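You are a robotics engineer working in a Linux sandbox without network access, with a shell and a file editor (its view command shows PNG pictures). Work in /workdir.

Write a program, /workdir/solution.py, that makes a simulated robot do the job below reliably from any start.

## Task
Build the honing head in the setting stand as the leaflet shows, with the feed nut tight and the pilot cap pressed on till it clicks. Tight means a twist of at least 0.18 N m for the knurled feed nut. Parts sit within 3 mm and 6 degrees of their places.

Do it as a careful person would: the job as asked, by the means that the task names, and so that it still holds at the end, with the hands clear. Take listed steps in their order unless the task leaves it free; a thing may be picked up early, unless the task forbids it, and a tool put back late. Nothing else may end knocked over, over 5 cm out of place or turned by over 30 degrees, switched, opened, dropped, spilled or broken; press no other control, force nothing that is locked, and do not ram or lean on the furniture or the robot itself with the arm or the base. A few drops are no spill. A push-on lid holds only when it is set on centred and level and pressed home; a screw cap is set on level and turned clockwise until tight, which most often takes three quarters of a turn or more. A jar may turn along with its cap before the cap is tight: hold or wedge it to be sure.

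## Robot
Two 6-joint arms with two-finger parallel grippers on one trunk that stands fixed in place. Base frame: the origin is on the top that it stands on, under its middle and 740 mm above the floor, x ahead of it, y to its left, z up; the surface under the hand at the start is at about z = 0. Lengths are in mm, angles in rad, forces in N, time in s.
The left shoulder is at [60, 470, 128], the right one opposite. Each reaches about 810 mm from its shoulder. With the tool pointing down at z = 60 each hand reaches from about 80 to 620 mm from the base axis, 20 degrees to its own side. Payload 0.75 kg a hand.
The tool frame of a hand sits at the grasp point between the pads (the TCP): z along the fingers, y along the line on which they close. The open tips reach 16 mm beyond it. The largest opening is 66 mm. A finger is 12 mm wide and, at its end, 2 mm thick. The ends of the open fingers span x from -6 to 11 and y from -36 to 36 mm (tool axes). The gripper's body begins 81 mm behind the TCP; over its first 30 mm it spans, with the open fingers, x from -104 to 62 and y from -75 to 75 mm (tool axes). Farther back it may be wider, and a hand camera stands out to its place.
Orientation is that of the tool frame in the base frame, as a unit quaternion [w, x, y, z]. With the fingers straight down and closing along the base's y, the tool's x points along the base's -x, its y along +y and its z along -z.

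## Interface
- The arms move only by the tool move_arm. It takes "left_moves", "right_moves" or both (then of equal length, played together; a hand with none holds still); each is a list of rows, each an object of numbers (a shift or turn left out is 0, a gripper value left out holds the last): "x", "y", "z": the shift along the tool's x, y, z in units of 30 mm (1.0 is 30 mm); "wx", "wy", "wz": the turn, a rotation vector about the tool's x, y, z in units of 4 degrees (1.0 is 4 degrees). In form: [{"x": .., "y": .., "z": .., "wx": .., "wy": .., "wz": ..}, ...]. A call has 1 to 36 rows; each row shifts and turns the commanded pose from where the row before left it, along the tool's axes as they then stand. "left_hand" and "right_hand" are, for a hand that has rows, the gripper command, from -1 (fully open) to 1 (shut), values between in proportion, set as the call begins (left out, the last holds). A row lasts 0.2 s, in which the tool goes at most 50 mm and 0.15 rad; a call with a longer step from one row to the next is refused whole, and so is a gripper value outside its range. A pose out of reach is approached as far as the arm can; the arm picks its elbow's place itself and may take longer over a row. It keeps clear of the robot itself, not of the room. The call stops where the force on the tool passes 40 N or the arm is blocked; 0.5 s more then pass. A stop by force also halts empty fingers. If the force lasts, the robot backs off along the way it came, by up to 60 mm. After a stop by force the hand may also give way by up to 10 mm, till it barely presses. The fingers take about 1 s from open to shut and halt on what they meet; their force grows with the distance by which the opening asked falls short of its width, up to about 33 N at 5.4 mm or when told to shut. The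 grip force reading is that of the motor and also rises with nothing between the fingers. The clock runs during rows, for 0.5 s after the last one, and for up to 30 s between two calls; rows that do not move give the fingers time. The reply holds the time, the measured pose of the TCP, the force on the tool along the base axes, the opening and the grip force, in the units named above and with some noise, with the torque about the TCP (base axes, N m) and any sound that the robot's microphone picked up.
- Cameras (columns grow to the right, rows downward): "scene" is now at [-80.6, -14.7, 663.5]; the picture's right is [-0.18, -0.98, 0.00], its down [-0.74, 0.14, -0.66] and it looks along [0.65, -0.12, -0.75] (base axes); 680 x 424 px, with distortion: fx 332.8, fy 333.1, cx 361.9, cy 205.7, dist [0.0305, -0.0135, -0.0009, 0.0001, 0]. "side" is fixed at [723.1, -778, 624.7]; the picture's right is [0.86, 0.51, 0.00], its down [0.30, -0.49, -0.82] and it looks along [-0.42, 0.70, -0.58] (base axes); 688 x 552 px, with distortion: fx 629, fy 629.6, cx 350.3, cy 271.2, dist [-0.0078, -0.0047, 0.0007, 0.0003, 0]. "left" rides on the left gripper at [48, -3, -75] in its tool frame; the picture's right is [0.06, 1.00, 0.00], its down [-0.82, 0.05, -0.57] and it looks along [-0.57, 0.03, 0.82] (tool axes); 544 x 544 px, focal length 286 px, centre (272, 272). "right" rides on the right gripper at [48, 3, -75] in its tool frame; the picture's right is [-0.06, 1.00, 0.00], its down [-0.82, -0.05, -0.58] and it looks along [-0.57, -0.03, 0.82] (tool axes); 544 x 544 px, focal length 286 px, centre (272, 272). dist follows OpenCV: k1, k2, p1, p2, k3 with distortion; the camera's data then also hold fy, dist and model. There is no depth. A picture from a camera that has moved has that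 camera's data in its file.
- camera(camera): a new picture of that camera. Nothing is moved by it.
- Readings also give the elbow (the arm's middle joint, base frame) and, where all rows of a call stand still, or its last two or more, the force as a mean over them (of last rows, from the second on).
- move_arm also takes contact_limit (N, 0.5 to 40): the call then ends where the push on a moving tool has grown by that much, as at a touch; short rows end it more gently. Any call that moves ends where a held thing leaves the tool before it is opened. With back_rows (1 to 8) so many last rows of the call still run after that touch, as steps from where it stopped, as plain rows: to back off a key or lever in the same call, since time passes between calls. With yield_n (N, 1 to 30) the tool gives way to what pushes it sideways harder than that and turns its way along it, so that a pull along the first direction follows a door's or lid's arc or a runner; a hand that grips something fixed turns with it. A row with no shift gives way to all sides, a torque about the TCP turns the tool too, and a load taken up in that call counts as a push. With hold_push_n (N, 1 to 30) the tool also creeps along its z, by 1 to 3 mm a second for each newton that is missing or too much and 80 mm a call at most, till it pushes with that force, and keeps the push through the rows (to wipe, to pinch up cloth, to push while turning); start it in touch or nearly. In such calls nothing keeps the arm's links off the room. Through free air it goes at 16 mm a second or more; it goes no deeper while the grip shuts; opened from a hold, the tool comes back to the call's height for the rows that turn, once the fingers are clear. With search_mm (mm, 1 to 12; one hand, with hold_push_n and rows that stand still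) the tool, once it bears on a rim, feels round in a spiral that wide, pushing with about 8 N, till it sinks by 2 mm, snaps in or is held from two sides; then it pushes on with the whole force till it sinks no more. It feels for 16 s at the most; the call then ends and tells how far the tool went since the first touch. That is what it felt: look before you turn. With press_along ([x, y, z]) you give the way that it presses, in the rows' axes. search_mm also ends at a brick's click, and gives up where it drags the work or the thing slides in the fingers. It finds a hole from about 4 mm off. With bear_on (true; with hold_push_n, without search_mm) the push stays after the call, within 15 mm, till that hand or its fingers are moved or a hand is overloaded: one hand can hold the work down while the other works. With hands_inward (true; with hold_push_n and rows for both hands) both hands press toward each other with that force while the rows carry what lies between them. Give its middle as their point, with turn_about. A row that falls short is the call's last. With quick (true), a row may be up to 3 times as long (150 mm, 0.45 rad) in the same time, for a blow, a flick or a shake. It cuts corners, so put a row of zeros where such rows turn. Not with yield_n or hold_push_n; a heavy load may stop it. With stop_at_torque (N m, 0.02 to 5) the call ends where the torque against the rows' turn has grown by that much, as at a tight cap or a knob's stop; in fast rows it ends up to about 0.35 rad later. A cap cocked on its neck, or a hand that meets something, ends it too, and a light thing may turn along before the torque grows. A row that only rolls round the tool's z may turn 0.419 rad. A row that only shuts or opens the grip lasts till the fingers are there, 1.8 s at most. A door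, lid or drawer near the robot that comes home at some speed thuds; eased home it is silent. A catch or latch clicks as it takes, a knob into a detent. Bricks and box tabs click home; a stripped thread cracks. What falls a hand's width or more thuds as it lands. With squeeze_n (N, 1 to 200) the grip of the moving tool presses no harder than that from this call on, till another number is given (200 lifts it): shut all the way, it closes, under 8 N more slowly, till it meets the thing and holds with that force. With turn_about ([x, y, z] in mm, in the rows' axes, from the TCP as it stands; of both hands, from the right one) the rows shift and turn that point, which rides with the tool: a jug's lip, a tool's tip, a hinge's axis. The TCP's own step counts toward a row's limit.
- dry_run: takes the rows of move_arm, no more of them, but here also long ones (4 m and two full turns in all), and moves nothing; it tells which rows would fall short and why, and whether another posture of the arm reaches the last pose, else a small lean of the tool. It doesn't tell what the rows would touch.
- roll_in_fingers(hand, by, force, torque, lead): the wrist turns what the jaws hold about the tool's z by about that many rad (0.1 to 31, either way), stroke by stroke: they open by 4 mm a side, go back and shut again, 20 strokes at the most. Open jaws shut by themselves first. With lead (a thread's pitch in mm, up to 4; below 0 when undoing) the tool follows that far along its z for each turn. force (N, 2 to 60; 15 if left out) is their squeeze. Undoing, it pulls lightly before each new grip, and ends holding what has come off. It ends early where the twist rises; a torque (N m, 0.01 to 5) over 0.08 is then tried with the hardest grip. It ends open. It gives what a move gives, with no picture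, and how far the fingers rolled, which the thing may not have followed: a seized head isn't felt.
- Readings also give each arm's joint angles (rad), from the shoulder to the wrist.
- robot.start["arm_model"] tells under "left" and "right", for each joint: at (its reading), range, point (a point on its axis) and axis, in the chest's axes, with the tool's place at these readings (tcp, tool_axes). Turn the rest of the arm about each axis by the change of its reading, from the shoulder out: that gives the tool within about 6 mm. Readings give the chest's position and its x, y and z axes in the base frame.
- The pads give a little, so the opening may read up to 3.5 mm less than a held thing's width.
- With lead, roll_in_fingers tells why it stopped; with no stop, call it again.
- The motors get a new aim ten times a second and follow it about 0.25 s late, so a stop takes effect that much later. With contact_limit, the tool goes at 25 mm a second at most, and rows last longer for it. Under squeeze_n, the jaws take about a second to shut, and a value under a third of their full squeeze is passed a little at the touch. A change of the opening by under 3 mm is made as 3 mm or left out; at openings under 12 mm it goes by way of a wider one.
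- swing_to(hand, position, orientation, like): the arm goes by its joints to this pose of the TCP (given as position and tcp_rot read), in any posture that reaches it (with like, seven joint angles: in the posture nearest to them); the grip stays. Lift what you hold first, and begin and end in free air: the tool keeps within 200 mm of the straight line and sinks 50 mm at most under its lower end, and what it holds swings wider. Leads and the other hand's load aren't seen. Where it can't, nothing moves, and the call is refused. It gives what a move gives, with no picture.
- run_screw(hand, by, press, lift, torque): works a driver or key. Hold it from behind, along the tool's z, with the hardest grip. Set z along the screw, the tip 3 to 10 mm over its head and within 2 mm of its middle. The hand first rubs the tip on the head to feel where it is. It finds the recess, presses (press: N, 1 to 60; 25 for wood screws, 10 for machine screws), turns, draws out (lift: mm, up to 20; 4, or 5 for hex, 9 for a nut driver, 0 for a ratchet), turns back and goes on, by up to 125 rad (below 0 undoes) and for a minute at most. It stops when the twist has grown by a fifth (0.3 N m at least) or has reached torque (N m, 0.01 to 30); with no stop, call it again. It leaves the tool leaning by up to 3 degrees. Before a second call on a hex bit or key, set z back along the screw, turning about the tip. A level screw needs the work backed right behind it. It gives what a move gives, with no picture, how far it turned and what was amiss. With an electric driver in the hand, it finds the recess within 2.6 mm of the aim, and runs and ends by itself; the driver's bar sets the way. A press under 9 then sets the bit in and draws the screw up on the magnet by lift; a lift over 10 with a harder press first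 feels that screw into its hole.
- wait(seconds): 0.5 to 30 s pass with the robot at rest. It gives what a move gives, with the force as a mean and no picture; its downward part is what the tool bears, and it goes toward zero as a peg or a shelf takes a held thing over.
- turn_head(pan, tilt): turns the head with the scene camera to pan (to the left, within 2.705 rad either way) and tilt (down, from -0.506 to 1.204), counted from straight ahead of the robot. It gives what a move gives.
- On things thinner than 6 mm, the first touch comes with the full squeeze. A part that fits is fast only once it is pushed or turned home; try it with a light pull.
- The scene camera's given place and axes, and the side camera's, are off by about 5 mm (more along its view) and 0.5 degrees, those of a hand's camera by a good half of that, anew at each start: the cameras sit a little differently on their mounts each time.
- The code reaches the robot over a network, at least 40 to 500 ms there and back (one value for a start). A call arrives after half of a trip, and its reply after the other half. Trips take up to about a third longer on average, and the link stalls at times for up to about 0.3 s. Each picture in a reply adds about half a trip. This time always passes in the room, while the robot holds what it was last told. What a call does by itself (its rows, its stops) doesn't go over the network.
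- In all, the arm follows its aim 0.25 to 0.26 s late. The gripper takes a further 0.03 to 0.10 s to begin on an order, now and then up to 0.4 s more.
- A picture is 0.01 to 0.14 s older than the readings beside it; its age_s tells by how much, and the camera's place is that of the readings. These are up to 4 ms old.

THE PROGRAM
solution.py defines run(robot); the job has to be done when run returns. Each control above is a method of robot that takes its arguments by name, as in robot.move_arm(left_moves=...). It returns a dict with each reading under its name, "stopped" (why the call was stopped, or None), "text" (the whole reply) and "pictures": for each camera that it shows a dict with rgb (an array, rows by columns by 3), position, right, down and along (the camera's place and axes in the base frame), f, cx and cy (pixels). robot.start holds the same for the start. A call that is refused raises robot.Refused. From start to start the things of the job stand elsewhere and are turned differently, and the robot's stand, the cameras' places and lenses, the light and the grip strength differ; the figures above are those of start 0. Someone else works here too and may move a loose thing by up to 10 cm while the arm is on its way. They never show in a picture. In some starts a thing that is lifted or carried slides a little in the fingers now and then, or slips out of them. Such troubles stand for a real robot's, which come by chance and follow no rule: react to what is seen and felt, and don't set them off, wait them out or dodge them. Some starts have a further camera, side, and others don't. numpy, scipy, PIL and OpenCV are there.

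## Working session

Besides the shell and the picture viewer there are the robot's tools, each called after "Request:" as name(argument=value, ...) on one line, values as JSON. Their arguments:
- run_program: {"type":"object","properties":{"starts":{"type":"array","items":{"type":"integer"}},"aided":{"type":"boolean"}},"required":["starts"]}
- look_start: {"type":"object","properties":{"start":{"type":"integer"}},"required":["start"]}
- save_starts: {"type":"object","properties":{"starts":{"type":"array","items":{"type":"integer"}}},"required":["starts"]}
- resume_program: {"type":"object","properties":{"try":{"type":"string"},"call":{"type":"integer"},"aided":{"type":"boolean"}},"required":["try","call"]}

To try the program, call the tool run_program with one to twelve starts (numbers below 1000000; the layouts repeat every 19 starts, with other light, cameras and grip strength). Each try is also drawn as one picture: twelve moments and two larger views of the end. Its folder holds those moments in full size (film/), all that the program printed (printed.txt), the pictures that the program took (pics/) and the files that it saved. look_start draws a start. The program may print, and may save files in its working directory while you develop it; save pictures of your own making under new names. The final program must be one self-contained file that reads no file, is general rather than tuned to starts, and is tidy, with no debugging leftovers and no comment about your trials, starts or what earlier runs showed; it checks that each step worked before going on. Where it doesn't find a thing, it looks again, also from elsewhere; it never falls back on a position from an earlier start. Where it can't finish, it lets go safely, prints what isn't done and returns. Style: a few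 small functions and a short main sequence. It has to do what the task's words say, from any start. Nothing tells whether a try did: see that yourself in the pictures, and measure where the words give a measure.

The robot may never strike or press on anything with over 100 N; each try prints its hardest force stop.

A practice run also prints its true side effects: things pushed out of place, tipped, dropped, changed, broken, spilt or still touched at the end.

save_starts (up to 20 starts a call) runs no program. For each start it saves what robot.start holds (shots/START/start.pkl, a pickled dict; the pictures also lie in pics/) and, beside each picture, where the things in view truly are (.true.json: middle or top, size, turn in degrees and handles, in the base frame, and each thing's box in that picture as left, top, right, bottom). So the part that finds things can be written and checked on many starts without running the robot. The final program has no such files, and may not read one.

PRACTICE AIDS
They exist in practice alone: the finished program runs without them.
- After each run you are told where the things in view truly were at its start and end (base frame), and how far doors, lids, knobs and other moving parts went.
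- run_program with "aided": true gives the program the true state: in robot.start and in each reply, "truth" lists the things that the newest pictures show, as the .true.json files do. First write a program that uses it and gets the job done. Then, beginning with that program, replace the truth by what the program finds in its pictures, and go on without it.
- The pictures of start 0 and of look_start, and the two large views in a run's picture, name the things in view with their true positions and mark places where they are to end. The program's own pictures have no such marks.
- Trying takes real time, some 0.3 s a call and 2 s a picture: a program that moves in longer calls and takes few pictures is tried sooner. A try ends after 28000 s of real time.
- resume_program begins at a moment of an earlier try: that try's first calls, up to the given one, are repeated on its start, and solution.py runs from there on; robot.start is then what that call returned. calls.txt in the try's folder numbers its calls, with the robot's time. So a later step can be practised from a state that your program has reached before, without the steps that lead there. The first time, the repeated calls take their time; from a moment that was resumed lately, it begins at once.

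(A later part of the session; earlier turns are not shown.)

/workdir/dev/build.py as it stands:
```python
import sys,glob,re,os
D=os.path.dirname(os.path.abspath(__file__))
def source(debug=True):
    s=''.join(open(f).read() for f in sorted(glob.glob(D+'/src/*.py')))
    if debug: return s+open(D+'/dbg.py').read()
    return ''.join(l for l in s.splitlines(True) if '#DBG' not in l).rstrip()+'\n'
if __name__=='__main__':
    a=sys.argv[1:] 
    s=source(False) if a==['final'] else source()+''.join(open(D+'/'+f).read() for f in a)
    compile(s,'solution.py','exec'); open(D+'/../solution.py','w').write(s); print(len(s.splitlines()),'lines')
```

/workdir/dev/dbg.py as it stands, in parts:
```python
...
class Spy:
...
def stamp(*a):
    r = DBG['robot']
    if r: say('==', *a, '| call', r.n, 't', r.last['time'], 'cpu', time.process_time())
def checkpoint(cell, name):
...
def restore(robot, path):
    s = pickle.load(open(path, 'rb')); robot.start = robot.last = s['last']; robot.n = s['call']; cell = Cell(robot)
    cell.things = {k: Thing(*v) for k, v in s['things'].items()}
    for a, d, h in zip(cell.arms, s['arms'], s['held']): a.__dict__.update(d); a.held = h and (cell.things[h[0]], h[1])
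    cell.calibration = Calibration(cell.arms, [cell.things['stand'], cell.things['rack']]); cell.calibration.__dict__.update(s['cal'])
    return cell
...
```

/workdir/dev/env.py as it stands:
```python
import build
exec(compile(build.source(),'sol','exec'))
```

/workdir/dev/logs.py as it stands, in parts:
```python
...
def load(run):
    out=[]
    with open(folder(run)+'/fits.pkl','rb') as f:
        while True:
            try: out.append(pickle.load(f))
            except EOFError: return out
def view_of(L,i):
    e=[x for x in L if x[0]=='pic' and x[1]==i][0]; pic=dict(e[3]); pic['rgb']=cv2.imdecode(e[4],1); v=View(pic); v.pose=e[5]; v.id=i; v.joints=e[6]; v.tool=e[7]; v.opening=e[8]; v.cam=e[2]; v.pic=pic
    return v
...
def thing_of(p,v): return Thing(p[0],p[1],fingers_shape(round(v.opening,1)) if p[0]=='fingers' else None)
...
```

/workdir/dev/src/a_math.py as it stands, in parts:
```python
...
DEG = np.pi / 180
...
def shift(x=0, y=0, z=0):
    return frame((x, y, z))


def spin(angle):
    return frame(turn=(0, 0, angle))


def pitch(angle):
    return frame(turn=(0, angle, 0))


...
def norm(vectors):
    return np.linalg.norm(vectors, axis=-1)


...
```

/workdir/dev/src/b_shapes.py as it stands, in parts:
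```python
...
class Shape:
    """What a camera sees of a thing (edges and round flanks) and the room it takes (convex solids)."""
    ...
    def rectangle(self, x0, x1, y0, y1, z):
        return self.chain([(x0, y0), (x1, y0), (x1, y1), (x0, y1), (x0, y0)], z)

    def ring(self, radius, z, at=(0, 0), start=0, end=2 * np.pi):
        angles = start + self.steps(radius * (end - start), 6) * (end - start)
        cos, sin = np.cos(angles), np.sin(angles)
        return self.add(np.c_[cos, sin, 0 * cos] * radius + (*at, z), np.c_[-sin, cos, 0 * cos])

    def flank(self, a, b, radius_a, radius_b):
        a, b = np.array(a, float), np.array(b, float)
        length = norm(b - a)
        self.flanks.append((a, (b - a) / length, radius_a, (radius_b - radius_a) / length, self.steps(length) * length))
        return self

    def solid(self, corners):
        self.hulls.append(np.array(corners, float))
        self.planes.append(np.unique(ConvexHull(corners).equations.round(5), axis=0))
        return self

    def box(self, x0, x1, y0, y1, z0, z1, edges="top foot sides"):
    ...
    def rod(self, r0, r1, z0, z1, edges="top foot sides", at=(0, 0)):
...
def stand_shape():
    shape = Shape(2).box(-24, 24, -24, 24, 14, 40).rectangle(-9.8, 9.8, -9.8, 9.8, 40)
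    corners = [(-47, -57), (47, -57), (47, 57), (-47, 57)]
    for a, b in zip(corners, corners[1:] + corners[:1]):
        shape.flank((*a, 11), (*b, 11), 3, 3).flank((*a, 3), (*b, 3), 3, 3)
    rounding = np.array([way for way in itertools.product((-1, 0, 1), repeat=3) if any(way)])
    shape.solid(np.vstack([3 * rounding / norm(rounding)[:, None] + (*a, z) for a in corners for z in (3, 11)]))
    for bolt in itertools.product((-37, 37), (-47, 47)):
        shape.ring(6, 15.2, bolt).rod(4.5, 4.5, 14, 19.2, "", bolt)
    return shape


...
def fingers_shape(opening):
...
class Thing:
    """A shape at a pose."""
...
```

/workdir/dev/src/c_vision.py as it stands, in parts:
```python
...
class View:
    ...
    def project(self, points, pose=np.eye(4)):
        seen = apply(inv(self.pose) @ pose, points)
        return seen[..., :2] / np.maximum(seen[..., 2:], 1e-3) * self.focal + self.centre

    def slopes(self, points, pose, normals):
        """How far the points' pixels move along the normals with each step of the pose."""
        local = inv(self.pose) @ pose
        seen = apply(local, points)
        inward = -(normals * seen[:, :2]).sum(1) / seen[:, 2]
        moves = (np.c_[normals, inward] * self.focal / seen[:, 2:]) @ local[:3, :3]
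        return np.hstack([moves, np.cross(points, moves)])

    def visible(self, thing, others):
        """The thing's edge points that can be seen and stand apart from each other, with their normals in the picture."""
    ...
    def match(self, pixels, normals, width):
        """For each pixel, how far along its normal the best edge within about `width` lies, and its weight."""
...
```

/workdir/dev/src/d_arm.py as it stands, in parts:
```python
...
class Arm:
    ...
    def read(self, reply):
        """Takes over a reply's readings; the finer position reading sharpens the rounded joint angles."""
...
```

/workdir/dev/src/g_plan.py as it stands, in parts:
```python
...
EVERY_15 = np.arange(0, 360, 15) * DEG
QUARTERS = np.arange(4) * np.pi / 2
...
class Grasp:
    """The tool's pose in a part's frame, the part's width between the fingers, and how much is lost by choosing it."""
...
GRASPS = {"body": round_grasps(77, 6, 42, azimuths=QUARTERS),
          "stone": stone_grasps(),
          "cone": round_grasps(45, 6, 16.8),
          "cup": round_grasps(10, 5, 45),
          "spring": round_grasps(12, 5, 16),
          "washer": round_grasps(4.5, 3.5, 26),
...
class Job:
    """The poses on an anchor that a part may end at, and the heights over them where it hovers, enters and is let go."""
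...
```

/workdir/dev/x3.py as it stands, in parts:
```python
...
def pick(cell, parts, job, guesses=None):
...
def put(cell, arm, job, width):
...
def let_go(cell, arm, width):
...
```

```bash
cd /workdir; cat runs/013_start16/log.txt | cut -c1-170 | grep -v "sight stand"
```

```text
   grasp right cone [ 268. -346.    0.] 0.82 [ 0.  0. -1.] 16.80
   grip 30.80 30.80 0.10
   travel right 30 2 [ 0.53 -0.27  2.31  0.    1.14  0.09]
   fit #1 cone 0.59 182 [-4.56 -3.55 -0.66] [-0.1   0.22 -0.1 ]
   glide [-1.69  0.18 -2.46] [0.4, 2.1, 2.2]
   glide [-1.44  0.11 -1.79] [0.2, 1.8, 3.2]
   glide [-1.01 -0.4  -2.07] [0.3, 0.7, 3.2]
   glide [ 0.34  0.19 -0.04] [1.0, 1.5, 1.9]
   grip 0 15.60 26.00
   fit #3 cone 0.51 138 [-0.06  0.12 -0.46] [-0.09 -0.1  -0.01]
   inhand 0.51 [ 0.1  -0.23  0.46] [-0.13 -0.03  0.01]
   fit #4 cone 0.61 141 [ 0.   -0.22 -0.27] [-0.15 -0.11 -0.  ]
   inhand 0.61 [-0.12 -0.05  0.27] [-0.17 -0.07  0.  ]
== cone picked | call 266 t 352.10 cpu 1.79
   travel right 15 2 [ 1.11  0.44  0.88 -0.    1.85  0.  ]
   fit #5 cone 0.57 142 [ 0.06 -0.05  0.08] [-0.06 -0.15 -0.  ]
   inhand 0.57 [-0.04 -0.08 -0.07] [-0.16  0.02  0.  ]
   fit #5 stand 0.73 253 [-0.29 -0.15  0.49] [0.   0.03 0.03]
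   fit #5 body 0.57 175 [ 5.98 -0.93  0.25] [-0.18 -0.34 -0.25]
   body in stand [-0.03 -0.48 16.26] [-0.18 -0.32 -0.74]
   glide [ 0.02 -0.51 -6.21] [4.4, 10.9, 3.6]
   fit #6 cone 0.58 141 [-0.03 -0.06 -0.  ] [-0.04  0.02  0.  ]
   inhand 0.58 [-0.02  0.01  0.  ] [-0.   -0.04  0.  ]
   fit #6 stand 0.73 275 [-0.15  0.54  0.21] [0.09 0.05 0.05]
   fit #6 body 0.61 156 [0.4  0.41 0.11] [ 0.08 -0.23  0.28]
   body in stand [ 0.21 -0.1  16.37] [-0.11 -0.55 -0.45]
   glide [ 0.88 -0.75 -2.72] [6.0, 9.5, 3.2]
   glide [ 0.8  -1.12 -2.21] [4.6, 7.9, 0.6]
   glide [ 0.64 -0.19 -0.16] [4.9, 9.5, 4.1]
   TRUTH cone [([270.0, -51.0, 203.0], 179.0, 1)]
   glide [1.07 0.46 1.15] [3.9, 9.9, 4.1]
   z 89 foot over body [  1.96   0.29 156.13]
   glide [-0.47  1.28 -0.49] [5.9, 9.9, 2.4]
   z 84 foot over body [  0.35   1.12 149.51]
   glide [-1.16  0.36  1.4 ] [4.4, 9.1, 3.2]
   z 79 foot over body [ -0.37   0.2  146.4 ]
   glide [-0.87  0.16  1.08] [5.4, 8.5, 2.6]
   z 74 foot over body [ -0.14   0.02 141.09]
   glide [-0.93 -0.06 -1.04] [4.3, 9.1, 2.8]
   z 69 foot over body [ -0.27  -0.19 133.97]
   glide [ 0.58  0.24 -1.29] [4.9, 8.9, 2.4]
   z 64 foot over body [  1.19   0.12 128.7 ]
   glide [ 0.    0.1  -0.21] [5.8, 9.5, 2.5]
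   z 59 foot over body [  0.58  -0.01 124.79]
   glide [ 0.19 -0.04  0.14] [4.1, 7.8, 1.4]
   z 54 foot over body [  0.72  -0.14 120.13]
   glide [-0.61 -0.28  0.42] [4.8, 8.4, 1.7]
   z 49 foot over body [ -0.12  -0.38 115.42]
   glide [-0.34  0.37  1.52] [4.1, 6.9, 1.5]
   z 44 foot over body [  0.11   0.29 111.53]
   glide [-0.12  0.19 -0.08] [4.4, 7.6, 2.4]
   z 39 foot over body [  0.26   0.12 104.92]
   glide [-0.1   0.37  1.42] [1.3, 5.6, 2.3]
   z 34 foot over body [  0.25   0.31 101.42]
   glide [-0.12 -0.28 -1.1 ] [-0.5, 0.6, 1.1]
   z 29 foot over body [ 0.16 -0.33 93.9 ]
   glide [ 0.09 -0.06 -2.9 ] [1.7, 1.7, 2.5]
   z 24 foot over body [ 0.3  -0.1  87.09]
   glide [-0.02 -0.28 -1.89] [2.1, 3.6, 2.6]
   z 19 foot over body [ 0.14 -0.31 83.11]
   glide [ 0.35 -0.37  0.6 ] [2.0, 1.7, 2.5]
   z 14 foot over body [ 0.49 -0.4  80.6 ]
   glide [0.26 0.01 0.41] [1.4, 1.0, 3.0]
   z 9 foot over body [ 0.35 -0.01 75.41]
   glide [ 0.12 -0.07 -0.32] [0.8, 1.6, 2.1]
   z 4 foot over body [ 0.16 -0.08 69.68]
   glide [-0.03 -0.35 -0.81] [2.3, 1.5, 2.6]
   z -1 foot over body [-0.04 -0.35 64.19]
   glide [ 0.29 -0.42 -0.6 ] [2.2, 3.7, 2.4]
   z -6 foot over body [ 0.22 -0.41 59.4 ]
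   fit #7 cone 0.38 56 [-0.05 -0.16  0.32] [-0.47  0.28  0.01]
   inhand 0.38 [ 0.35  0.04 -0.34] [ 0.01 -0.54 -0.  ]
   TRUTH cone [([270.0, -51.0, 103.0], 179.0, 1)]
   grip 24.80 24.60 0.10
   TRUTH cone [([270.0, -50.0, 95.0], 180.0, 0)]
   TRUTH cone [([270.0, -50.0, 95.0], 180.0, 0)]
   fit #9 cone 0.45 76 [ 0.04 -0.12 -2.99] [ 0.05 -0.16  0.  ]
   seated [ 0.26 -0.1  56.73]
== cone placed | call 299 t 390.20 cpu 3.38
   grasp right cup [ 243. -151.    0.] 2.16 [ 0.  0. -1.] 45
   grip 59 58.90 0.10
   travel right 8 2 [1.04 0.17 1.92 0.   1.08 0.41]
   fit #10 cup 0.63 261 [-4.32 -4.51 -1.05] [-0.04  0.04 -0.34]
   glide [-1.59 -0.39 -0.28] [0.2, 1.6, 3.3]
   glide [ 0.67  1.22 -0.31] [0.1, 1.7, 3.0]
   glide [ 0.38 -0.03 -0.42] [-0.3, 1.1, 2.9]
   grip 0 44.10 26.20
   fit #12 cup 0.49 265 [-0.57  0.01  0.14] [-0.2   0.1  -0.06]
   inhand 0.49 [ 0.07 -0.54 -0.15] [ 0.1  -0.2   0.06]
   fit #13 cup 0.55 263 [ 0.06 -0.12 -0.21] [-0.07 -0.16  0.01]
   inhand 0.55 [-0.1   0.    0.21] [-0.16 -0.07 -0.01]
== cup picked | call 310 t 404.00 cpu 4.58
   travel right 11 2 [ 1.1   0.42  1.02 -0.01  1.73  0.25]
   fit #14 cup 0.58 265 [-0.02 -0.03 -0.15] [ 0.02  0.2  -0.  ]
   inhand 0.58 [-0.03  0.04  0.15] [0.2  0.02 0.  ]
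   fit #14 stand 0.73 217 [-0.17 -0.27  0.15] [-0.04 -0.    0.04]
   fit #14 body 0.63 75 [ 0.16 -0.54  0.04] [ 0.18 -0.19 -0.09]
   body in stand [ 0.35 -0.64 16.42] [ 0.08 -0.74 -0.53]
   glide [-1.44  0.25 -3.31] [4.5, 9.3, 1.9]
   fit #15 cup 0.56 263 [ 0.02 -0.    0.01] [-0.04  0.05  0.  ]
   inhand 0.56 [ 0.01  0.04 -0.01] [ 0.05 -0.04 -0.  ]
   fit #15 stand 0.69 242 [-0.15  0.06  0.37] [ 0.03 -0.04  0.01]
   fit #15 body 0.62 72 [0.15 0.46 0.08] [ 0.04 -0.04  0.04]
   body in stand [ 0.48 -0.17 16.5 ] [ 0.12 -0.78 -0.49]
   glide [-0.86  0.65  0.3 ] [4.1, 8.2, 1.7]
   glide [-0.53  0.47 -0.51] [3.2, 8.9, 2.5]
   TRUTH cup [([269.0, -50.0, 185.0], 135.0, 1)]
   glide [-0.33 -0.38  0.  ] [4.1, 9.3, 1.7]
   z 67 foot over body [  0.59  -0.25 155.  ]
   glide [-0.    0.18  1.21] [4.6, 7.4, 0.7]
   z 62 foot over body [  0.87   0.31 151.2 ]
   glide [ 0.   -0.3  -1.71] [3.7, 6.9, 1.2]
   z 57 foot over body [  0.77  -0.18 143.28]
   glide [ 0.04 -0.16 -1.32] [3.1, 7.5, 1.2]
   z 52 foot over body [  0.74  -0.05 138.68]
   glide [ 0.25 -0.12 -1.7 ] [2.8, 6.0, 1.3]
   z 47 foot over body [  0.88  -0.02 133.29]
   glide [ 0.36 -0.3  -0.2 ] [0.9, 3.2, 1.7]
   z 42 foot over body [  0.93  -0.21 129.79]
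   glide [-0.81 -1.3  -1.23] [0.9, 1.5, 1.4]
   z 37 foot over body [ -0.31  -1.23 123.78]
   glide [0.67 0.6  0.7 ] [0.8, 0.7, 1.9]
   z 32 foot over body [  1.13   0.66 120.69]
   glide [-0.18 -0.04  0.48] [0.4, -0.4, 1.1]
   z 27 foot over body [  0.2    0.02 115.48]
   glide [ 0.2   0.15 -1.3 ] [-0.2, 2.1, 1.8]
   z 22 foot over body [  0.49   0.19 108.7 ]
   glide [ 0.23  0.17 -0.62] [0.0, 1.8, 1.2]
   z 17 foot over body [  0.46   0.2  104.37]
   glide [ 0.22 -0.25 -1.2 ] [0.5, 0.9, 1.3]
   z 12 foot over body [ 0.37 -0.23 98.8 ]
   glide [0.22 0.55 0.4 ] [0.2, 1.9, 1.8]
   z 7 foot over body [ 0.32  0.57 95.39]
   glide [-0.08 -0.74  0.37] [1.2, 0.6, 2.3]
   z 2 foot over body [-0.05 -0.74 90.38]
   glide [-0.54 -0.29 -0.52] [1.0, 2.8, 1.4]
   z -3 foot over body [-0.59 -0.3  84.49]
   glide [-0.62  0.03  2.07] [0.0, 2.7, 9.3]
   z -8 foot over body [-0.71  0.02 82.08]
   fit #16 cup 0.56 202 [0.02 0.11 0.12] [0.44 0.01 0.  ]
   inhand 0.56 [-0.04  0.03 -0.11] [ 0.01  0.44 -0.  ]
   TRUTH cup [([269.0, -50.0, 108.0], 134.0, 0)]
   grip 53 53.00 0.00
   TRUTH cup [([269.0, -50.0, 108.0], 134.0, 0)]
   TRUTH cup [([269.0, -50.0, 108.0], 134.0, 0)]
   fit #18 cup 0.66 203 [ 0.56 -0.44 -0.72] [-0.04 -0.09  0.  ]
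   seated [-0.88  0.67 81.48]
== cup placed | call 338 t 435.90 cpu 6.19
   grasp right spring [178. -56.   0.] 9.97 [ 0.08  0.19 -0.98] 16
   grip 30 30.00 0.00
   travel right 11 2 [ 1.31  0.21  1.88 -0.03  0.88  0.1 ]
   fit #19 spring 0.40 131 [-6.57 -0.08 -0.28] [ 0.02  0.04 -0.38]
   glide [-0.11 -2.06 -2.87] [-0.4, -0.1, 1.3]
   glide [ 0.46 -1.31 -1.79] [-0.6, -0.8, 1.7]
   glide [-0.54  0.51 -1.84] [-2.1, 0.1, 1.6]
   glide [0.31 1.66 2.21] [-0.6, 0.8, 3.1]
   glide [-0.02 -0.19 -0.58] [-0.4, -0.5, 1.4]
   grip 0 14.80 26.00
   fit #21 spring 0.32 94 [-0.09  0.55  0.03] [ 0.36 -0.15  0.  ]
   inhand 0.32 [ 0.35 -0.24 -0.11] [-0.05  0.39  0.01]
   fit #22 spring 0.38 94 [-0.13 -0.07 -0.1 ] [-0.08 -0.23  0.01]
   inhand 0.38 [-0.07 -0.2   0.12] [-0.24 -0.02  0.05]
== spring picked | call 351 t 453.40 cpu 8.22
```

```bash
cd /workdir/dev; python3 logs.py 9_16 800 6:stand 16:stand; cp ../pics/m1.png ../pics/m2.png; python3 logs.py 13_16 420 2 4 6 7 9 11 13 15 16 18 20 22
```

```text
(no output)
```

View /workdir/pics/m2.png

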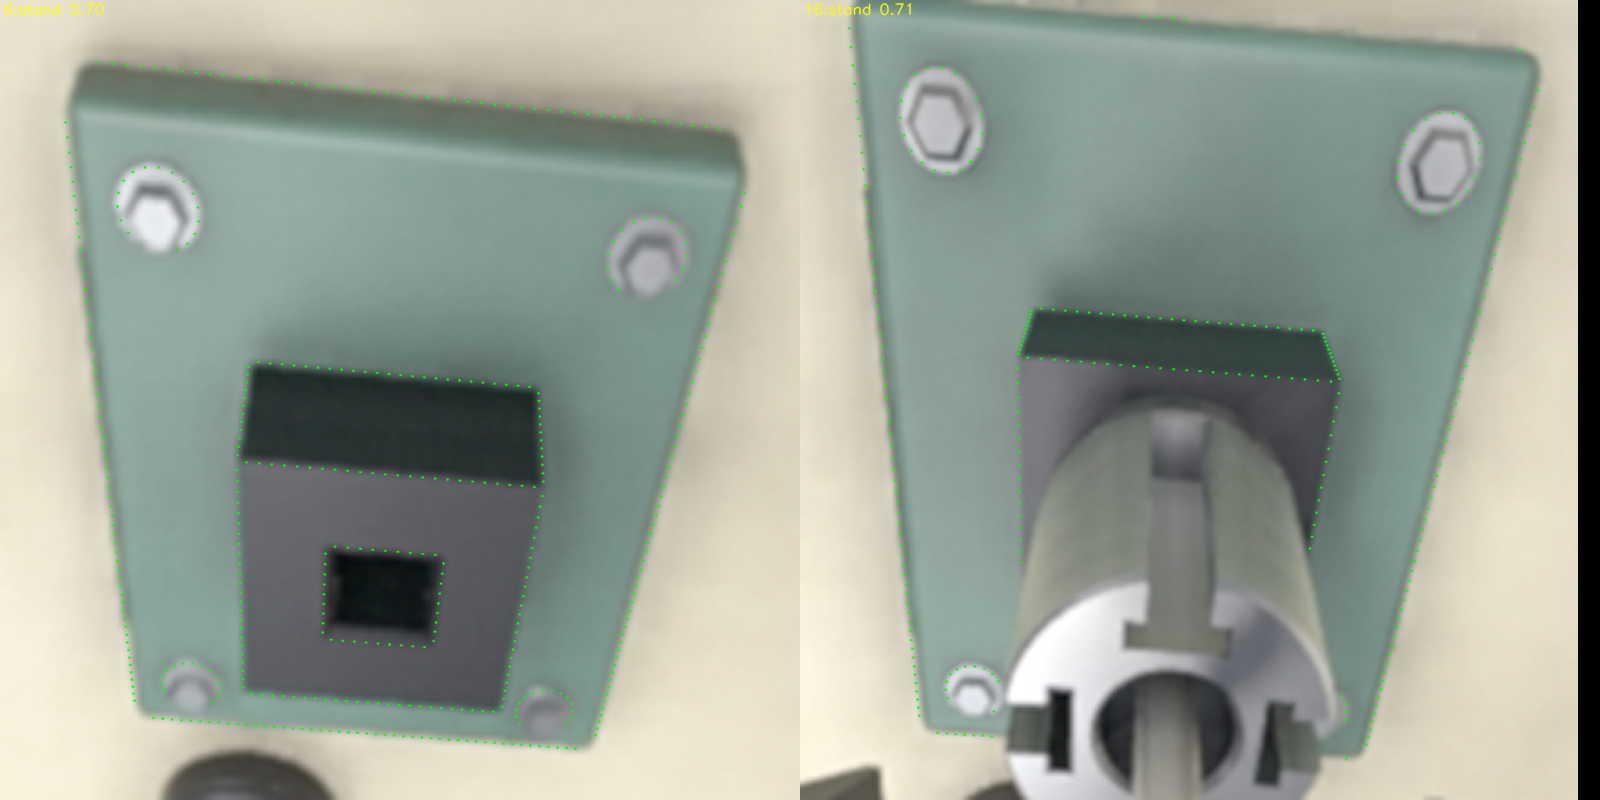

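View /workdir/pics/m1.png

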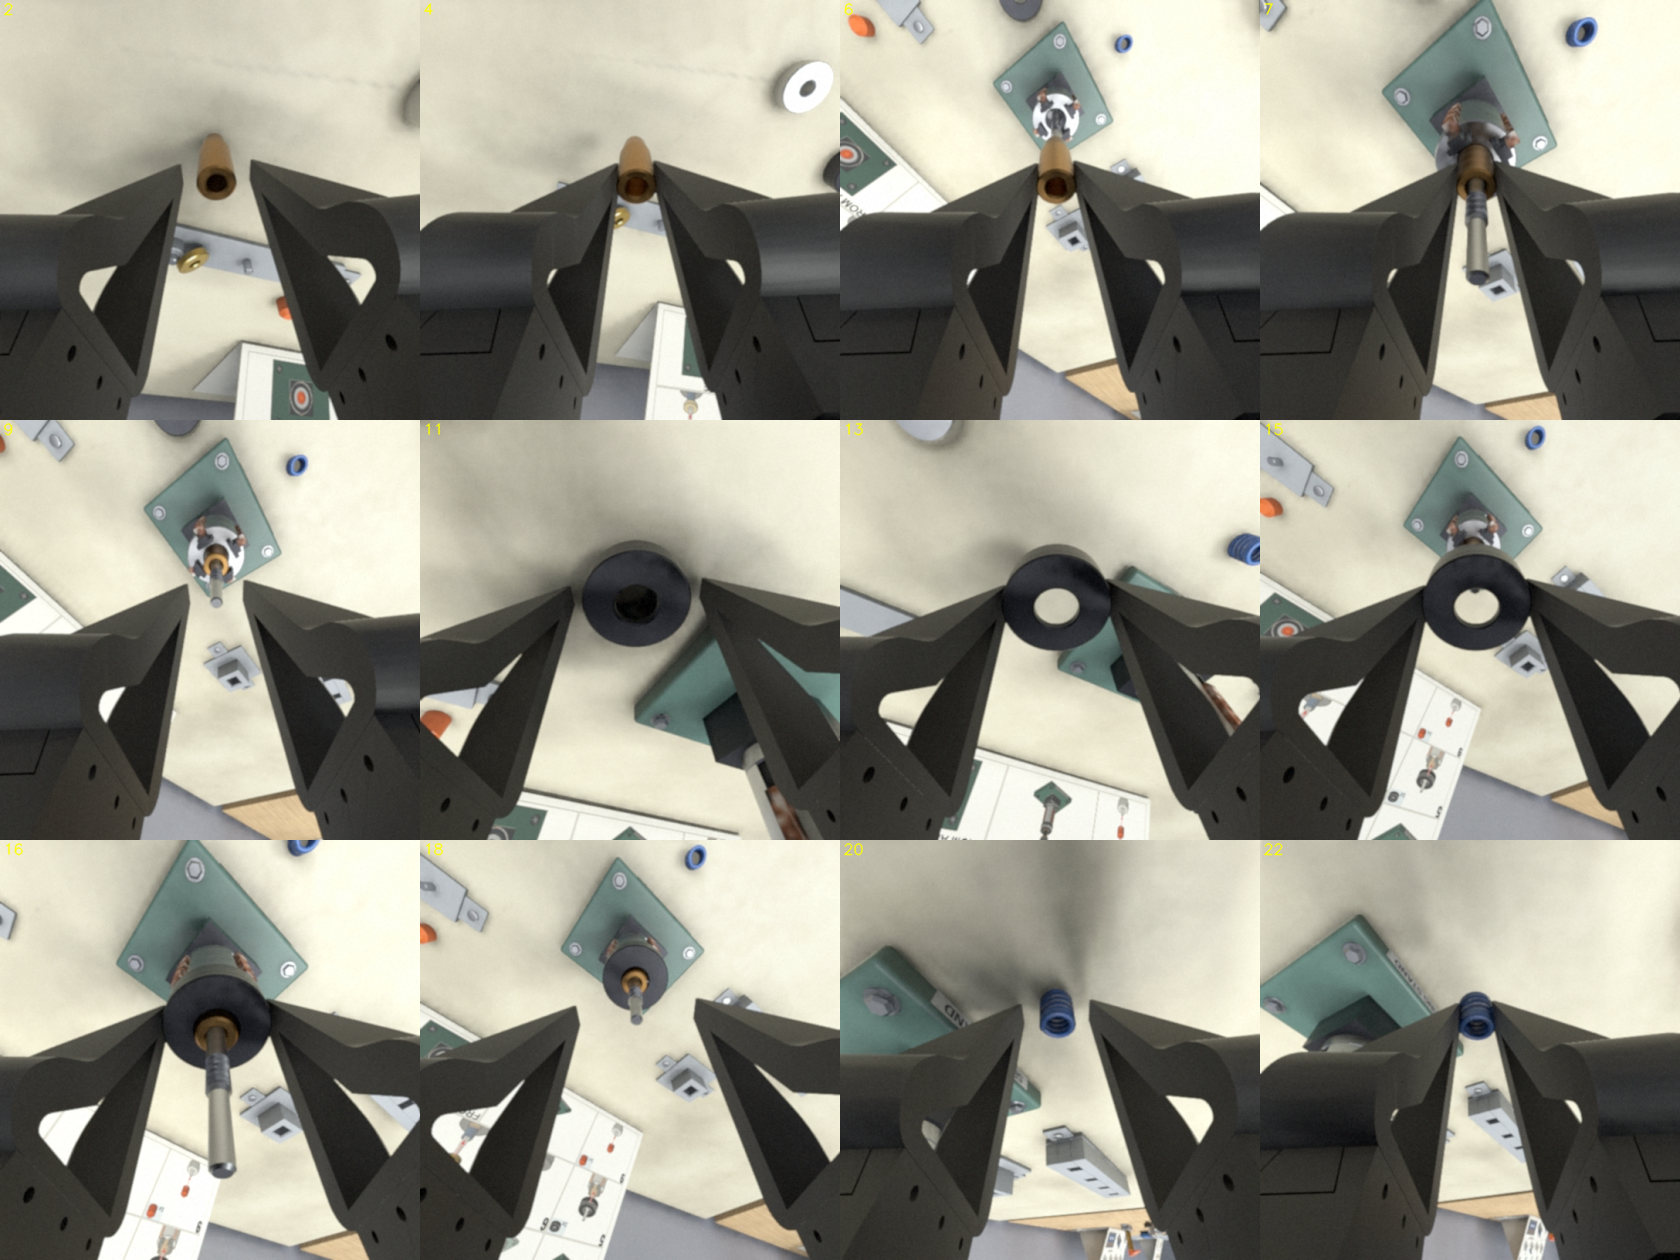

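```bash
cd /workdir/dev; cat > q9.py <<'E'
from logs import *
def stand(top,low):
    shape = Shape(2).box(-24, 24, -24, 24, top, top+26).rectangle(-9.8, 9.8, -9.8, 9.8, top+26)
    corners = [(-47, -57), (47, -57), (47, 57), (-47, 57)]
    for a, b in zip(corners, corners[1:] + corners[:1]):
        shape.flank((*a, top-3), (*b, top-3), 3, 3).flank((*a, low), (*b, low), 3, 3)
    rounding = np.array([way for way in itertools.product((-1, 0, 1), repeat=3) if any(way)])
    shape.solid(np.vstack([3 * rounding / norm(rounding)[:, None] + (*a, z) for a in corners for z in (low, top-3)]))
    for bolt in itertools.product((-37, 37), (-47, 47)):
        shape.ring(6, top+1.2, bolt).rod(4.5, 4.5, top, top+5.2, "", bolt)
    return shape
S=stand(16,5)
for run in ('9_16','9_18','9_8'):
    L=load(run)
    for f in [x for x in L if x[0]=='fit' and x[2][0]=='stand'][:5]:
        v=view_of(L,f[1]); v.pose=f[10]; v.blockers=[Thing('fingers',v.tool,fingers_shape(round(v.opening,1)))]
        pose=f[6]@shift(z=-2); t=Thing('stand',pose,S); pts,nr=v.visible(t,[thing_of(o,v) for o in f[4]])
        low=pts[:,2]<8
        if low.sum()<10: continue
        m,w=v.match(v.project(pts[low],pose),nr[low],2); sl=v.slopes(pts[low],pose,nr[low])[:,2]
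        ok=(w>0.3)&(abs(sl)>0.25)
        if ok.sum()>8: print(run,f[1],ok.sum(),'dz',np.median(m[ok]/sl[ok]).round(2),'px/mm',np.median(abs(sl[ok])).round(2))
E
OMP_NUM_THREADS=1 python3 q9.py; grep -h "fit.* body\|fit.* stone\|fit.* rack" ../runs/009_start1[68]/log.txt | head -20
```

```text
9_16 4 47 dz 0.05 px/mm 0.52
9_16 6 47 dz 0.11 px/mm 0.7
9_18 4 47 dz 0.07 px/mm 0.53
9_18 5 104 dz -0.06 px/mm 0.65
9_18 6 47 dz 0.11 px/mm 0.68
9_8 4 47 dz -0.01 px/mm 0.5
9_8 5 104 dz -0.02 px/mm 0.66
9_8 6 47 dz 0.12 px/mm 0.69
   fit #7 rack 0.66 314 [ 5.79 -1.34 -0.13] [-0.31 -0.79 -0.43]
   fit #8 rack 0.63 299 [ 1.54  0.04 -1.47] [-0.16 -0.66  0.09]
   fit #9 body 0.46 496 [ 3.41 -5.34 -1.51] [0.08 0.2  0.57]
   fit #11 body 0.46 494 [-0.76 -0.96 -0.38] [-0.23 -0.49 -0.26]
   fit #12 body 0.59 486 [-0.52 -0.81 -0.13] [-0.54  0.33 -0.2 ]
   fit #13 body 0.62 484 [-0.03  0.41  0.33] [ 0.06 -0.02  0.02]
   fit #14 body 0.60 487 [ 0.06 -0.05 -0.03] [ 0.02 -0.01  0.07]
   fit #15 body 0.60 449 [-0.41  1.33 -0.02] [ 0.81  0.29 -0.01]
   fit #16 body 0.59 464 [-0.18  0.55  0.24] [0.21 0.01 0.05]
   fit #17 rack 0.62 263 [ 2.5  -1.2  -0.91] [-0.49 -0.58  0.02]
   fit #17 stone 0.70 228 [-0.18 -0.05 -0.18] [ 0.05 -0.04  0.38]
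   fit #19 stone 0.60 196 [0.17 1.09 0.59] [ 0.12 -0.22  0.19]
   fit #20 stone 0.65 312 [ 0.07 -0.06 -0.15] [-0.1  -0.24 -0.47]
   fit #21 stone 0.56 312 [ 0.48  0.15 -0.07] [ 0.13 -0.42  0.43]
   fit #21 body 0.70 277 [ 0.28 -0.22  0.58] [ 0.05 -0.21 -0.1 ]
   fit #22 stone 0.59 311 [ 0.11  0.13 -0.04] [ 0.13 -0.1   0.33]
   fit #22 body 0.70 309 [ 0.17 -0.17  0.46] [ 0.15 -0.16 -0.09]
   fit #24 stone 0.49 173 [3.75 0.84 0.58] [ 0.81 -2.53 -0.17]
   fit #25 body 0.62 394 [0.03 0.37 0.34] [ 0.14 -0.09 -0.16]
   fit #26 rack 0.58 331 [ 0.01  0.27 -0.68] [-0.05 -0.38  0.02]
```

```bash
cd /workdir/dev; python3 - <<'E'
s=open('src/b_shapes.py').read()
s=s.replace("box(-24, 24, -24, 24, 14, 40).rectangle(-9.8, 9.8, -9.8, 9.8, 40)","box(-24, 24, -24, 24, 16, 42).rectangle(-9.8, 9.8, -9.8, 9.8, 42)")
s=s.replace("shape.flank((*a, 11), (*b, 11), 3, 3).flank((*a, 3), (*b, 3), 3, 3)","shape.flank((*a, 13), (*b, 13), 3, 3).flank((*a, 5), (*b, 5), 3, 3)")
s=s.replace("for z in (3, 11)]))","for z in (5, 13)]))")
s=s.replace('shape.ring(6, 15.2, bolt).rod(4.5, 4.5, 14, 19.2, "", bolt)','shape.ring(6, 17.2, bolt).rod(4.5, 4.5, 16, 21.2, "", bolt)')
open('src/b_shapes.py','w').write(s)
E
cat > x3a.py <<'E'
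def run(robot):
    robot = Spy(robot); cell = restore(robot, '/workdir/runs/013_start16/cp_cup_placed.pkl'); T = cell.things
    left, right = cell.arms
    T['stand'].pose = T['stand'].pose @ shift(z=-2); cell.calibration.places[0] = cell.calibration.places[0] @ shift(z=-2)
    T['body'].pose = T['stand'].pose @ shift(z=16)
    for i in range(4): T['stone %d' % i].pose = T['body'].pose @ spin(QUARTERS[i]) @ shift(17.6, 0, 32.5)
    T['cone'].pose = T['body'].pose @ shift(z=54); T['cup'].pose = T['body'].pose @ shift(z=84)
    GRASPS['nut'] = [Grasp((0, 0, 9), a, 0, 6, 32, 0) for a in EVERY_15]
    for g in GRASPS['nut']: g.tool = g.tool @ shift(x=3)
    for name, foot, release in (('spring', 104, 1), ('washer', 122, 3), ('nut', 128, -4)):
        job = Job(T['body'], [shift(z=foot) @ spin(a) for a in EVERY_15], 156 - foot + 25, 156 - foot, release)
        guesses = None
        if name == 'washer':
            guesses = [shift(353, -334, 16) @ spin(a) @ pitch(36 * DEG) @ shift(z=-3) for a in EVERY_15[::2]]
        left.joints_for = lambda *a: None
        arm, part, grasp = pick(cell, [T[name]], job, guesses); stamp(name + ' picked')
        put(cell, arm, job, grasp.width)
        del left.joints_for
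        if name != 'nut': let_go(cell, arm, grasp.width); part.pose = T['body'].pose @ shift(z=foot)
        checkpoint(cell, name + ' placed')
E
python3 build.py truthcell.py x3.py x3a.py
```

```text
1133 lines
```

Request:
resume_program(try="013_start16", call=338, aided=true)

```text
start 16: the program ran to its end; ended at 540 s after 83 calls; force stops 0; side effects: head nut is still touched; picture: runs/014_start16/film.png
truly, at the start (base frame, mm): head body middle [433.0, 20.0, 78.0], turned 67.0 degrees; honing stone middle [240.0, 265.0, 37.0], turned -180.0 degrees; honing stone middle [240.0, 215.0, 37.0], turned -180.0 degrees; honing stone middle [240.0, 165.0, 37.0], turned -180.0 degrees; honing stone middle [240.0, 115.0, 37.0], turned -180.0 degrees; expander cone middle [268.0, -346.0, 25.0], turned 142.0 degrees; retaining cup middle [243.0, -151.0, 8.0], turned 123.0 degrees; feed spring middle [178.0, -56.0, 9.0], turned 172.0 degrees; thrust washer middle [353.0, -334.0, 16.0], turned -94.0 degrees; knurled feed nut middle [207.0, -242.0, 7.0], turned 16.0 degrees; pilot cap middle [398.0, -227.0, 9.0], turned -76.0 degrees; leaflet middle [595.0, -31.0, 133.0], turned -93.0 degrees
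truly, at the end (base frame, mm): head body middle [270.0, -50.0, 94.0], turned 0.0 degrees; honing stone middle [287.0, -50.0, 79.0], turned 0.0 degrees; honing stone middle [252.0, -50.0, 79.0], turned 180.0 degrees; honing stone middle [270.0, -68.0, 79.0], turned -92.0 degrees; honing stone middle [270.0, -33.0, 79.0], turned 90.0 degrees; expander cone middle [270.0, -50.0, 95.0], turned 180.0 degrees; retaining cup middle [269.0, -50.0, 108.0], turned 135.0 degrees; feed spring middle [269.0, -50.0, 129.0], turned 100.0 degrees; thrust washer middle [255.0, -117.0, 11.0], turned 169.0 degrees; knurled feed nut middle [268.0, -52.0, 177.0], turned 15.0 degrees; pilot cap middle [398.0, -227.0, 9.0], turned -76.0 degrees; leaflet middle [595.0, -31.0, 133.0], turned -93.0 degrees
```

```bash
cd /workdir; cat runs/014_start16/log.txt | cut -c1-190 | grep -v "sight stand\|fit.* stand\|^   z "; cd dev; python3 logs.py 14_16 330 8 9 10 11 12 13 14 15 16 17 18 19 20 21 22 23 24 25 26
```

```text
   grasp right spring [178. -56.   0.] 1.51 [-0.  0. -1.] 16
   grip 30 30.00 0.10
   travel right 20 2 [ 1.3   0.35  1.65  0.01  1.18 -1.24]
   fit #1 spring 0.40 127 [-5.88  0.54 -0.57] [-0.02 -0.01 -0.34]
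   glide [-1.26 -0.05 -2.82] [-1.2, 2.0, 1.8]
   glide [-0.07  0.2  -0.34] [-0.2, 2.0, 2.8]
   glide [ 0.03 -0.05 -0.14] [0.3, 0.5, 2.6]
   grip 0 14.80 26.50
   fit #3 spring 0.21 93 [ 0.28  0.05 -1.06] [-0.58 -0.13  0.03]
   inhand 0.21 [-0.07  0.36  1.04] [ 0.44 -0.4  -0.02]
   fit #4 spring 0.33 91 [ 0.63 -0.57 -1.66] [-1.16 -2.73 -0.01]
   inhand 0.33 [ 0.3  -0.3   1.59] [-0.35 -2.95  0.03]
== spring picked | call 349 t 451.80 cpu 1.53
   travel right 18 2 [ 1.1   0.47  0.93 -0.01  1.82 -0.02]
   fit #5 spring 0.44 90 [-0.02 -0.07 -0.24] [-0.1  -0.37 -0.01]
   inhand 0.44 [ 0.12 -0.11  0.24] [-0.1  -0.37  0.01]
   fit #5 body 0.43 49 [-0.96 -0.24 -0.02] [ 0.1  -0.19  0.06]
   body in stand [-1.03 -0.28 15.98] [ 0.1  -0.19  0.09]
   glide [-0.48 -0.48 -5.03] [5.9, 9.6, 3.3]
   fit #6 spring 0.44 90 [ 0.06 -0.08 -0.06] [-0.21 -0.21 -0.01]
   inhand 0.44 [ 0.03 -0.01  0.05] [ 0.07 -0.29  0.02]
   fit #6 body 0.36 42 [-0.39 -1.   -0.06] [ 0.22 -0.08 -0.02]
   body in stand [-1.37 -1.24 15.92] [ 0.33 -0.27  0.05]
   glide [-1.01  0.13 -1.7 ] [4.5, 10.1, 2.9]
   glide [-1.11  0.02 -1.57] [3.3, 8.1, 0.5]
   glide [-1.37 -0.3  -0.07] [4.0, 8.9, 1.4]
   glide [ 0.26 -0.13  0.54] [5.2, 9.4, 3.0]
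   TRUTH spring [([269.0, -53.0, 186.0], 91.0, 3)]
   glide [0.89 0.23 0.48] [4.7, 9.6, 2.8]
   glide [-0.04 -0.12  3.78] [4.6, 8.2, 2.2]
   glide [-0.2  -0.73  2.66] [3.1, 7.6, 2.7]
   glide [0.26 0.2  2.28] [3.9, 6.5, 3.5]
   glide [-0.15  0.28  5.88] [0.6, 3.2, 3.3]
   fit #7 spring 0.36 90 [ 0.31 -0.39 -1.11] [ 1.09  1.86 -0.05]
   inhand 0.36 [-1.44 -0.18  1.14] [-0.02  2.16  0.02]
   TRUTH spring [([268.0, -52.0, 165.0], 91.0, 3)]
   grip 24 23.80 0.10
   TRUTH spring [([269.0, -51.0, 129.0], 100.0, 1)]
   TRUTH spring [([269.0, -51.0, 129.0], 100.0, 1)]
   fit #9 spring 0.20 118 [-1.07  0.11 -9.28] [-0.17 -0.34  0.  ]
   seated [  0.24  -0.42 130.51]
== spring placed | call 368 t 473.70 cpu 3.18
   grasp right washer [ 353. -334.   13.] 0.96 [ 0.  0. -1.] 26
   grip 40 39.80 0.10
   travel right 13 2 [ 0.43  0.03  2.08  0.01  1.07 -0.08]
   fit #10 washer 0.46 152 [ 2.    6.09 -0.4 ] [-51.69   1.69 149.03]
tilted [0.18 0.58 0.79] [ 358.94 -336.42   12.6 ]
   TRUTH washer [([353.0, -334.0, 16.0], -94.0, 36)]
   grasp right washer [ 358.94 -336.42   12.6 ] 1.68 [-0.18 -0.58 -0.79] 26
   travel right 11 0 [ 0.69  0.48  1.61 -0.33  1.65 -0.64]
   fit #11 washer 0.51 135 [-0.88  0.23 -1.05] [-1.44 -0.57  0.04]
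   glide [-0.67  0.04 -1.56] [5.5, 5.0, -1.7]
   glide [-0.62 -0.07 -1.89] [0.6, 1.5, 1.6]
   glide [-0.19 -0.67 -1.6 ] [1.7, 1.8, 2.1]
   grip 0 25.00 26.10
   fit #13 washer 0.35 121 [ 0.97  0.11 -0.99] [-0.63  1.48 -0.01]
   inhand 0.35 [-1.38 -0.08  1.08] [0.23 1.59 0.  ]
   fit #14 washer 0.41 125 [-0.31 -0.46  0.04] [ 0.58 -0.38 -0.02]
   inhand 0.41 [ 0.56 -0.49 -0.06] [-0.46 -0.52  0.03]
== washer picked | call 381 t 492.10 cpu 5.13
   travel right 14 2 [ 1.1   0.39  1.09 -0.01  1.67 -0.02]
   fit #15 washer 0.47 125 [-0.33 -0.09  0.66] [ 0.38 -1.71 -0.  ]
   inhand 0.47 [ 0.81  0.01 -0.75] [ 0.09 -1.75  0.02]
   fit #15 body 0.59 17 [-0.1   0.03 -0.02] [ 0.   -0.01  0.01]
   body in stand [-1.51 -1.21 15.9 ] [ 0.33 -0.28  0.05]
   glide [-0.85  0.04 -4.59] [1.3, 1.0, 2.0]
   fit #16 washer 0.60 124 [-0.17 -0.02  0.23] [-0.15 -0.57 -0.01]
   inhand 0.60 [ 0.31  0.1  -0.25] [ 0.3  -0.51  0.02]
   fit #16 body 0.00 0 [0. 0. 0.] [0. 0. 0.]
   body in stand [-1.58 -1.22 15.9 ] [ 0.33 -0.28  0.08]
   glide [-1.12 -0.16 -3.63] [-4.0, -5.0, 0.2]
   glide [-1.11 -0.25 -3.54] [-1.8, -5.1, -0.8]
   glide [-0.6  -0.45 -3.44] [-0.2, 0.4, 0.2]
   glide [ 0.65  1.52 -4.2 ] [2.1, 6.0, 2.3]
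   glide [ 0.22  0.75 -4.18] [3.3, 7.7, 0.9]
   TRUTH washer [([269.0, -52.0, 174.0], -113.0, 2)]
   glide [0.06 0.03 2.09] [3.5, 9.8, 2.3]
   glide [0.52 0.26 5.22] [4.4, 10.5, 4.7]
   fit #17 washer 0.59 124 [-0.21 -0.    0.47] [ 0.01 -0.5   0.  ]
   inhand 0.59 [ 0.34  0.08 -0.49] [ 0.12 -0.48  0.  ]
   TRUTH washer [([269.0, -52.0, 174.0], -113.0, 3)]
   >> 395 move_arm heard: thud
   grip 34 33.90 0.10
   TRUTH washer [([255.0, -117.0, 11.0], 169.0, 134)]
   TRUTH washer [([255.0, -117.0, 11.0], 169.0, 134)]
   fit #19 washer 0.10 139 [-0.48  0.75 -4.57] [-0.06 -0.05 -0.  ]
   seated [ -0.23   0.57 151.1 ]
== washer placed | call 398 t 511.00 cpu 6.65
   grasp right nut [ 207. -242.    0.] 2.96 [ 0.  0. -1.] 32
   grip 46 45.60 0.00
   travel right 12 2 [ 1.   -0.12  2.29  0.01  1.   -0.13]
   fit #20 nut 0.28 183 [ 6.47 -2.58 -1.12] [-0.06  0.02 -0.27]
   glide [-0.45 -0.58 -1.96] [0.3, 1.0, 2.3]
   glide [-0.57  0.44 -0.31] [0.2, 0.8, 3.3]
   glide [-0.76 -0.15 -0.1 ] [0.5, 1.1, 2.3]
   grip 0 31.20 25.80
   fit #22 nut 0.45 172 [-0.21  0.19 -1.19] [ 0.34 -0.64  0.13]
   inhand 0.45 [0.23 0.34 1.2 ] [ 0.21 -0.69 -0.13]
   fit #23 nut 0.55 170 [ 0.1   0.03 -0.45] [-1.75  2.   -0.02]
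   inhand 0.55 [-0.98 -0.11  0.42] [-0.16  2.65  0.03]
== nut picked | call 409 t 525.20 cpu 7.75
   travel right 12 2 [ 1.1   0.36  1.14  0.    1.64 -0.01]
   fit #24 nut 0.54 171 [-0.2  -0.19  0.22] [ 0.84 -0.8   0.  ]
   inhand 0.54 [ 0.66 -0.01 -0.2 ] [-0.03 -1.16 -0.  ]
   fit #24 body 0.00 0 [0. 0. 0.] [0. 0. 0.]
   body in stand [-1.59 -1.21 15.9 ] [ 0.33 -0.28  0.09]
   glide [-0.4  -1.11 -4.89] [0.6, 0.8, 2.1]
   fit #25 nut 0.54 173 [-0.04 -0.02  0.09] [ 0.27 -0.19  0.01]
   inhand 0.54 [ 0.15 -0.   -0.09] [-0.06 -0.33 -0.01]
   fit #25 body 0.00 0 [0. 0. 0.] [0. 0. 0.]
   body in stand [-1.6  -1.22 15.9 ] [ 0.33 -0.28  0.09]
   glide [-0.81  0.89 -3.15] [0.5, -0.3, 0.7]
   glide [-1.13  0.25 -3.76] [-1.9, -4.3, -1.4]
   glide [-0.13  0.13 -3.94] [0.7, 1.8, 0.7]
   glide [-0.2   0.57 -4.05] [1.4, 4.1, 0.6]
   glide [-0.56 -0.14 -4.07] [0.5, 1.7, -0.9]
   TRUTH nut [([268.0, -53.0, 179.0], 15.0, 1)]
   glide [-0.25  0.57 -0.19] [5.3, 9.2, 1.7]
   glide [0.28 1.09 4.1 ] [4.8, 9.3, 4.8]
   fit #26 nut 0.55 173 [-0.03  0.    0.15] [ 0.16 -0.34  0.01]
   inhand 0.55 [ 0.14  0.07 -0.15] [ 0.13 -0.35 -0.01]
   TRUTH nut [([268.0, -52.0, 177.0], 15.0, 2)]
== nut placed | call 421 t 539.50 cpu 9.13
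```

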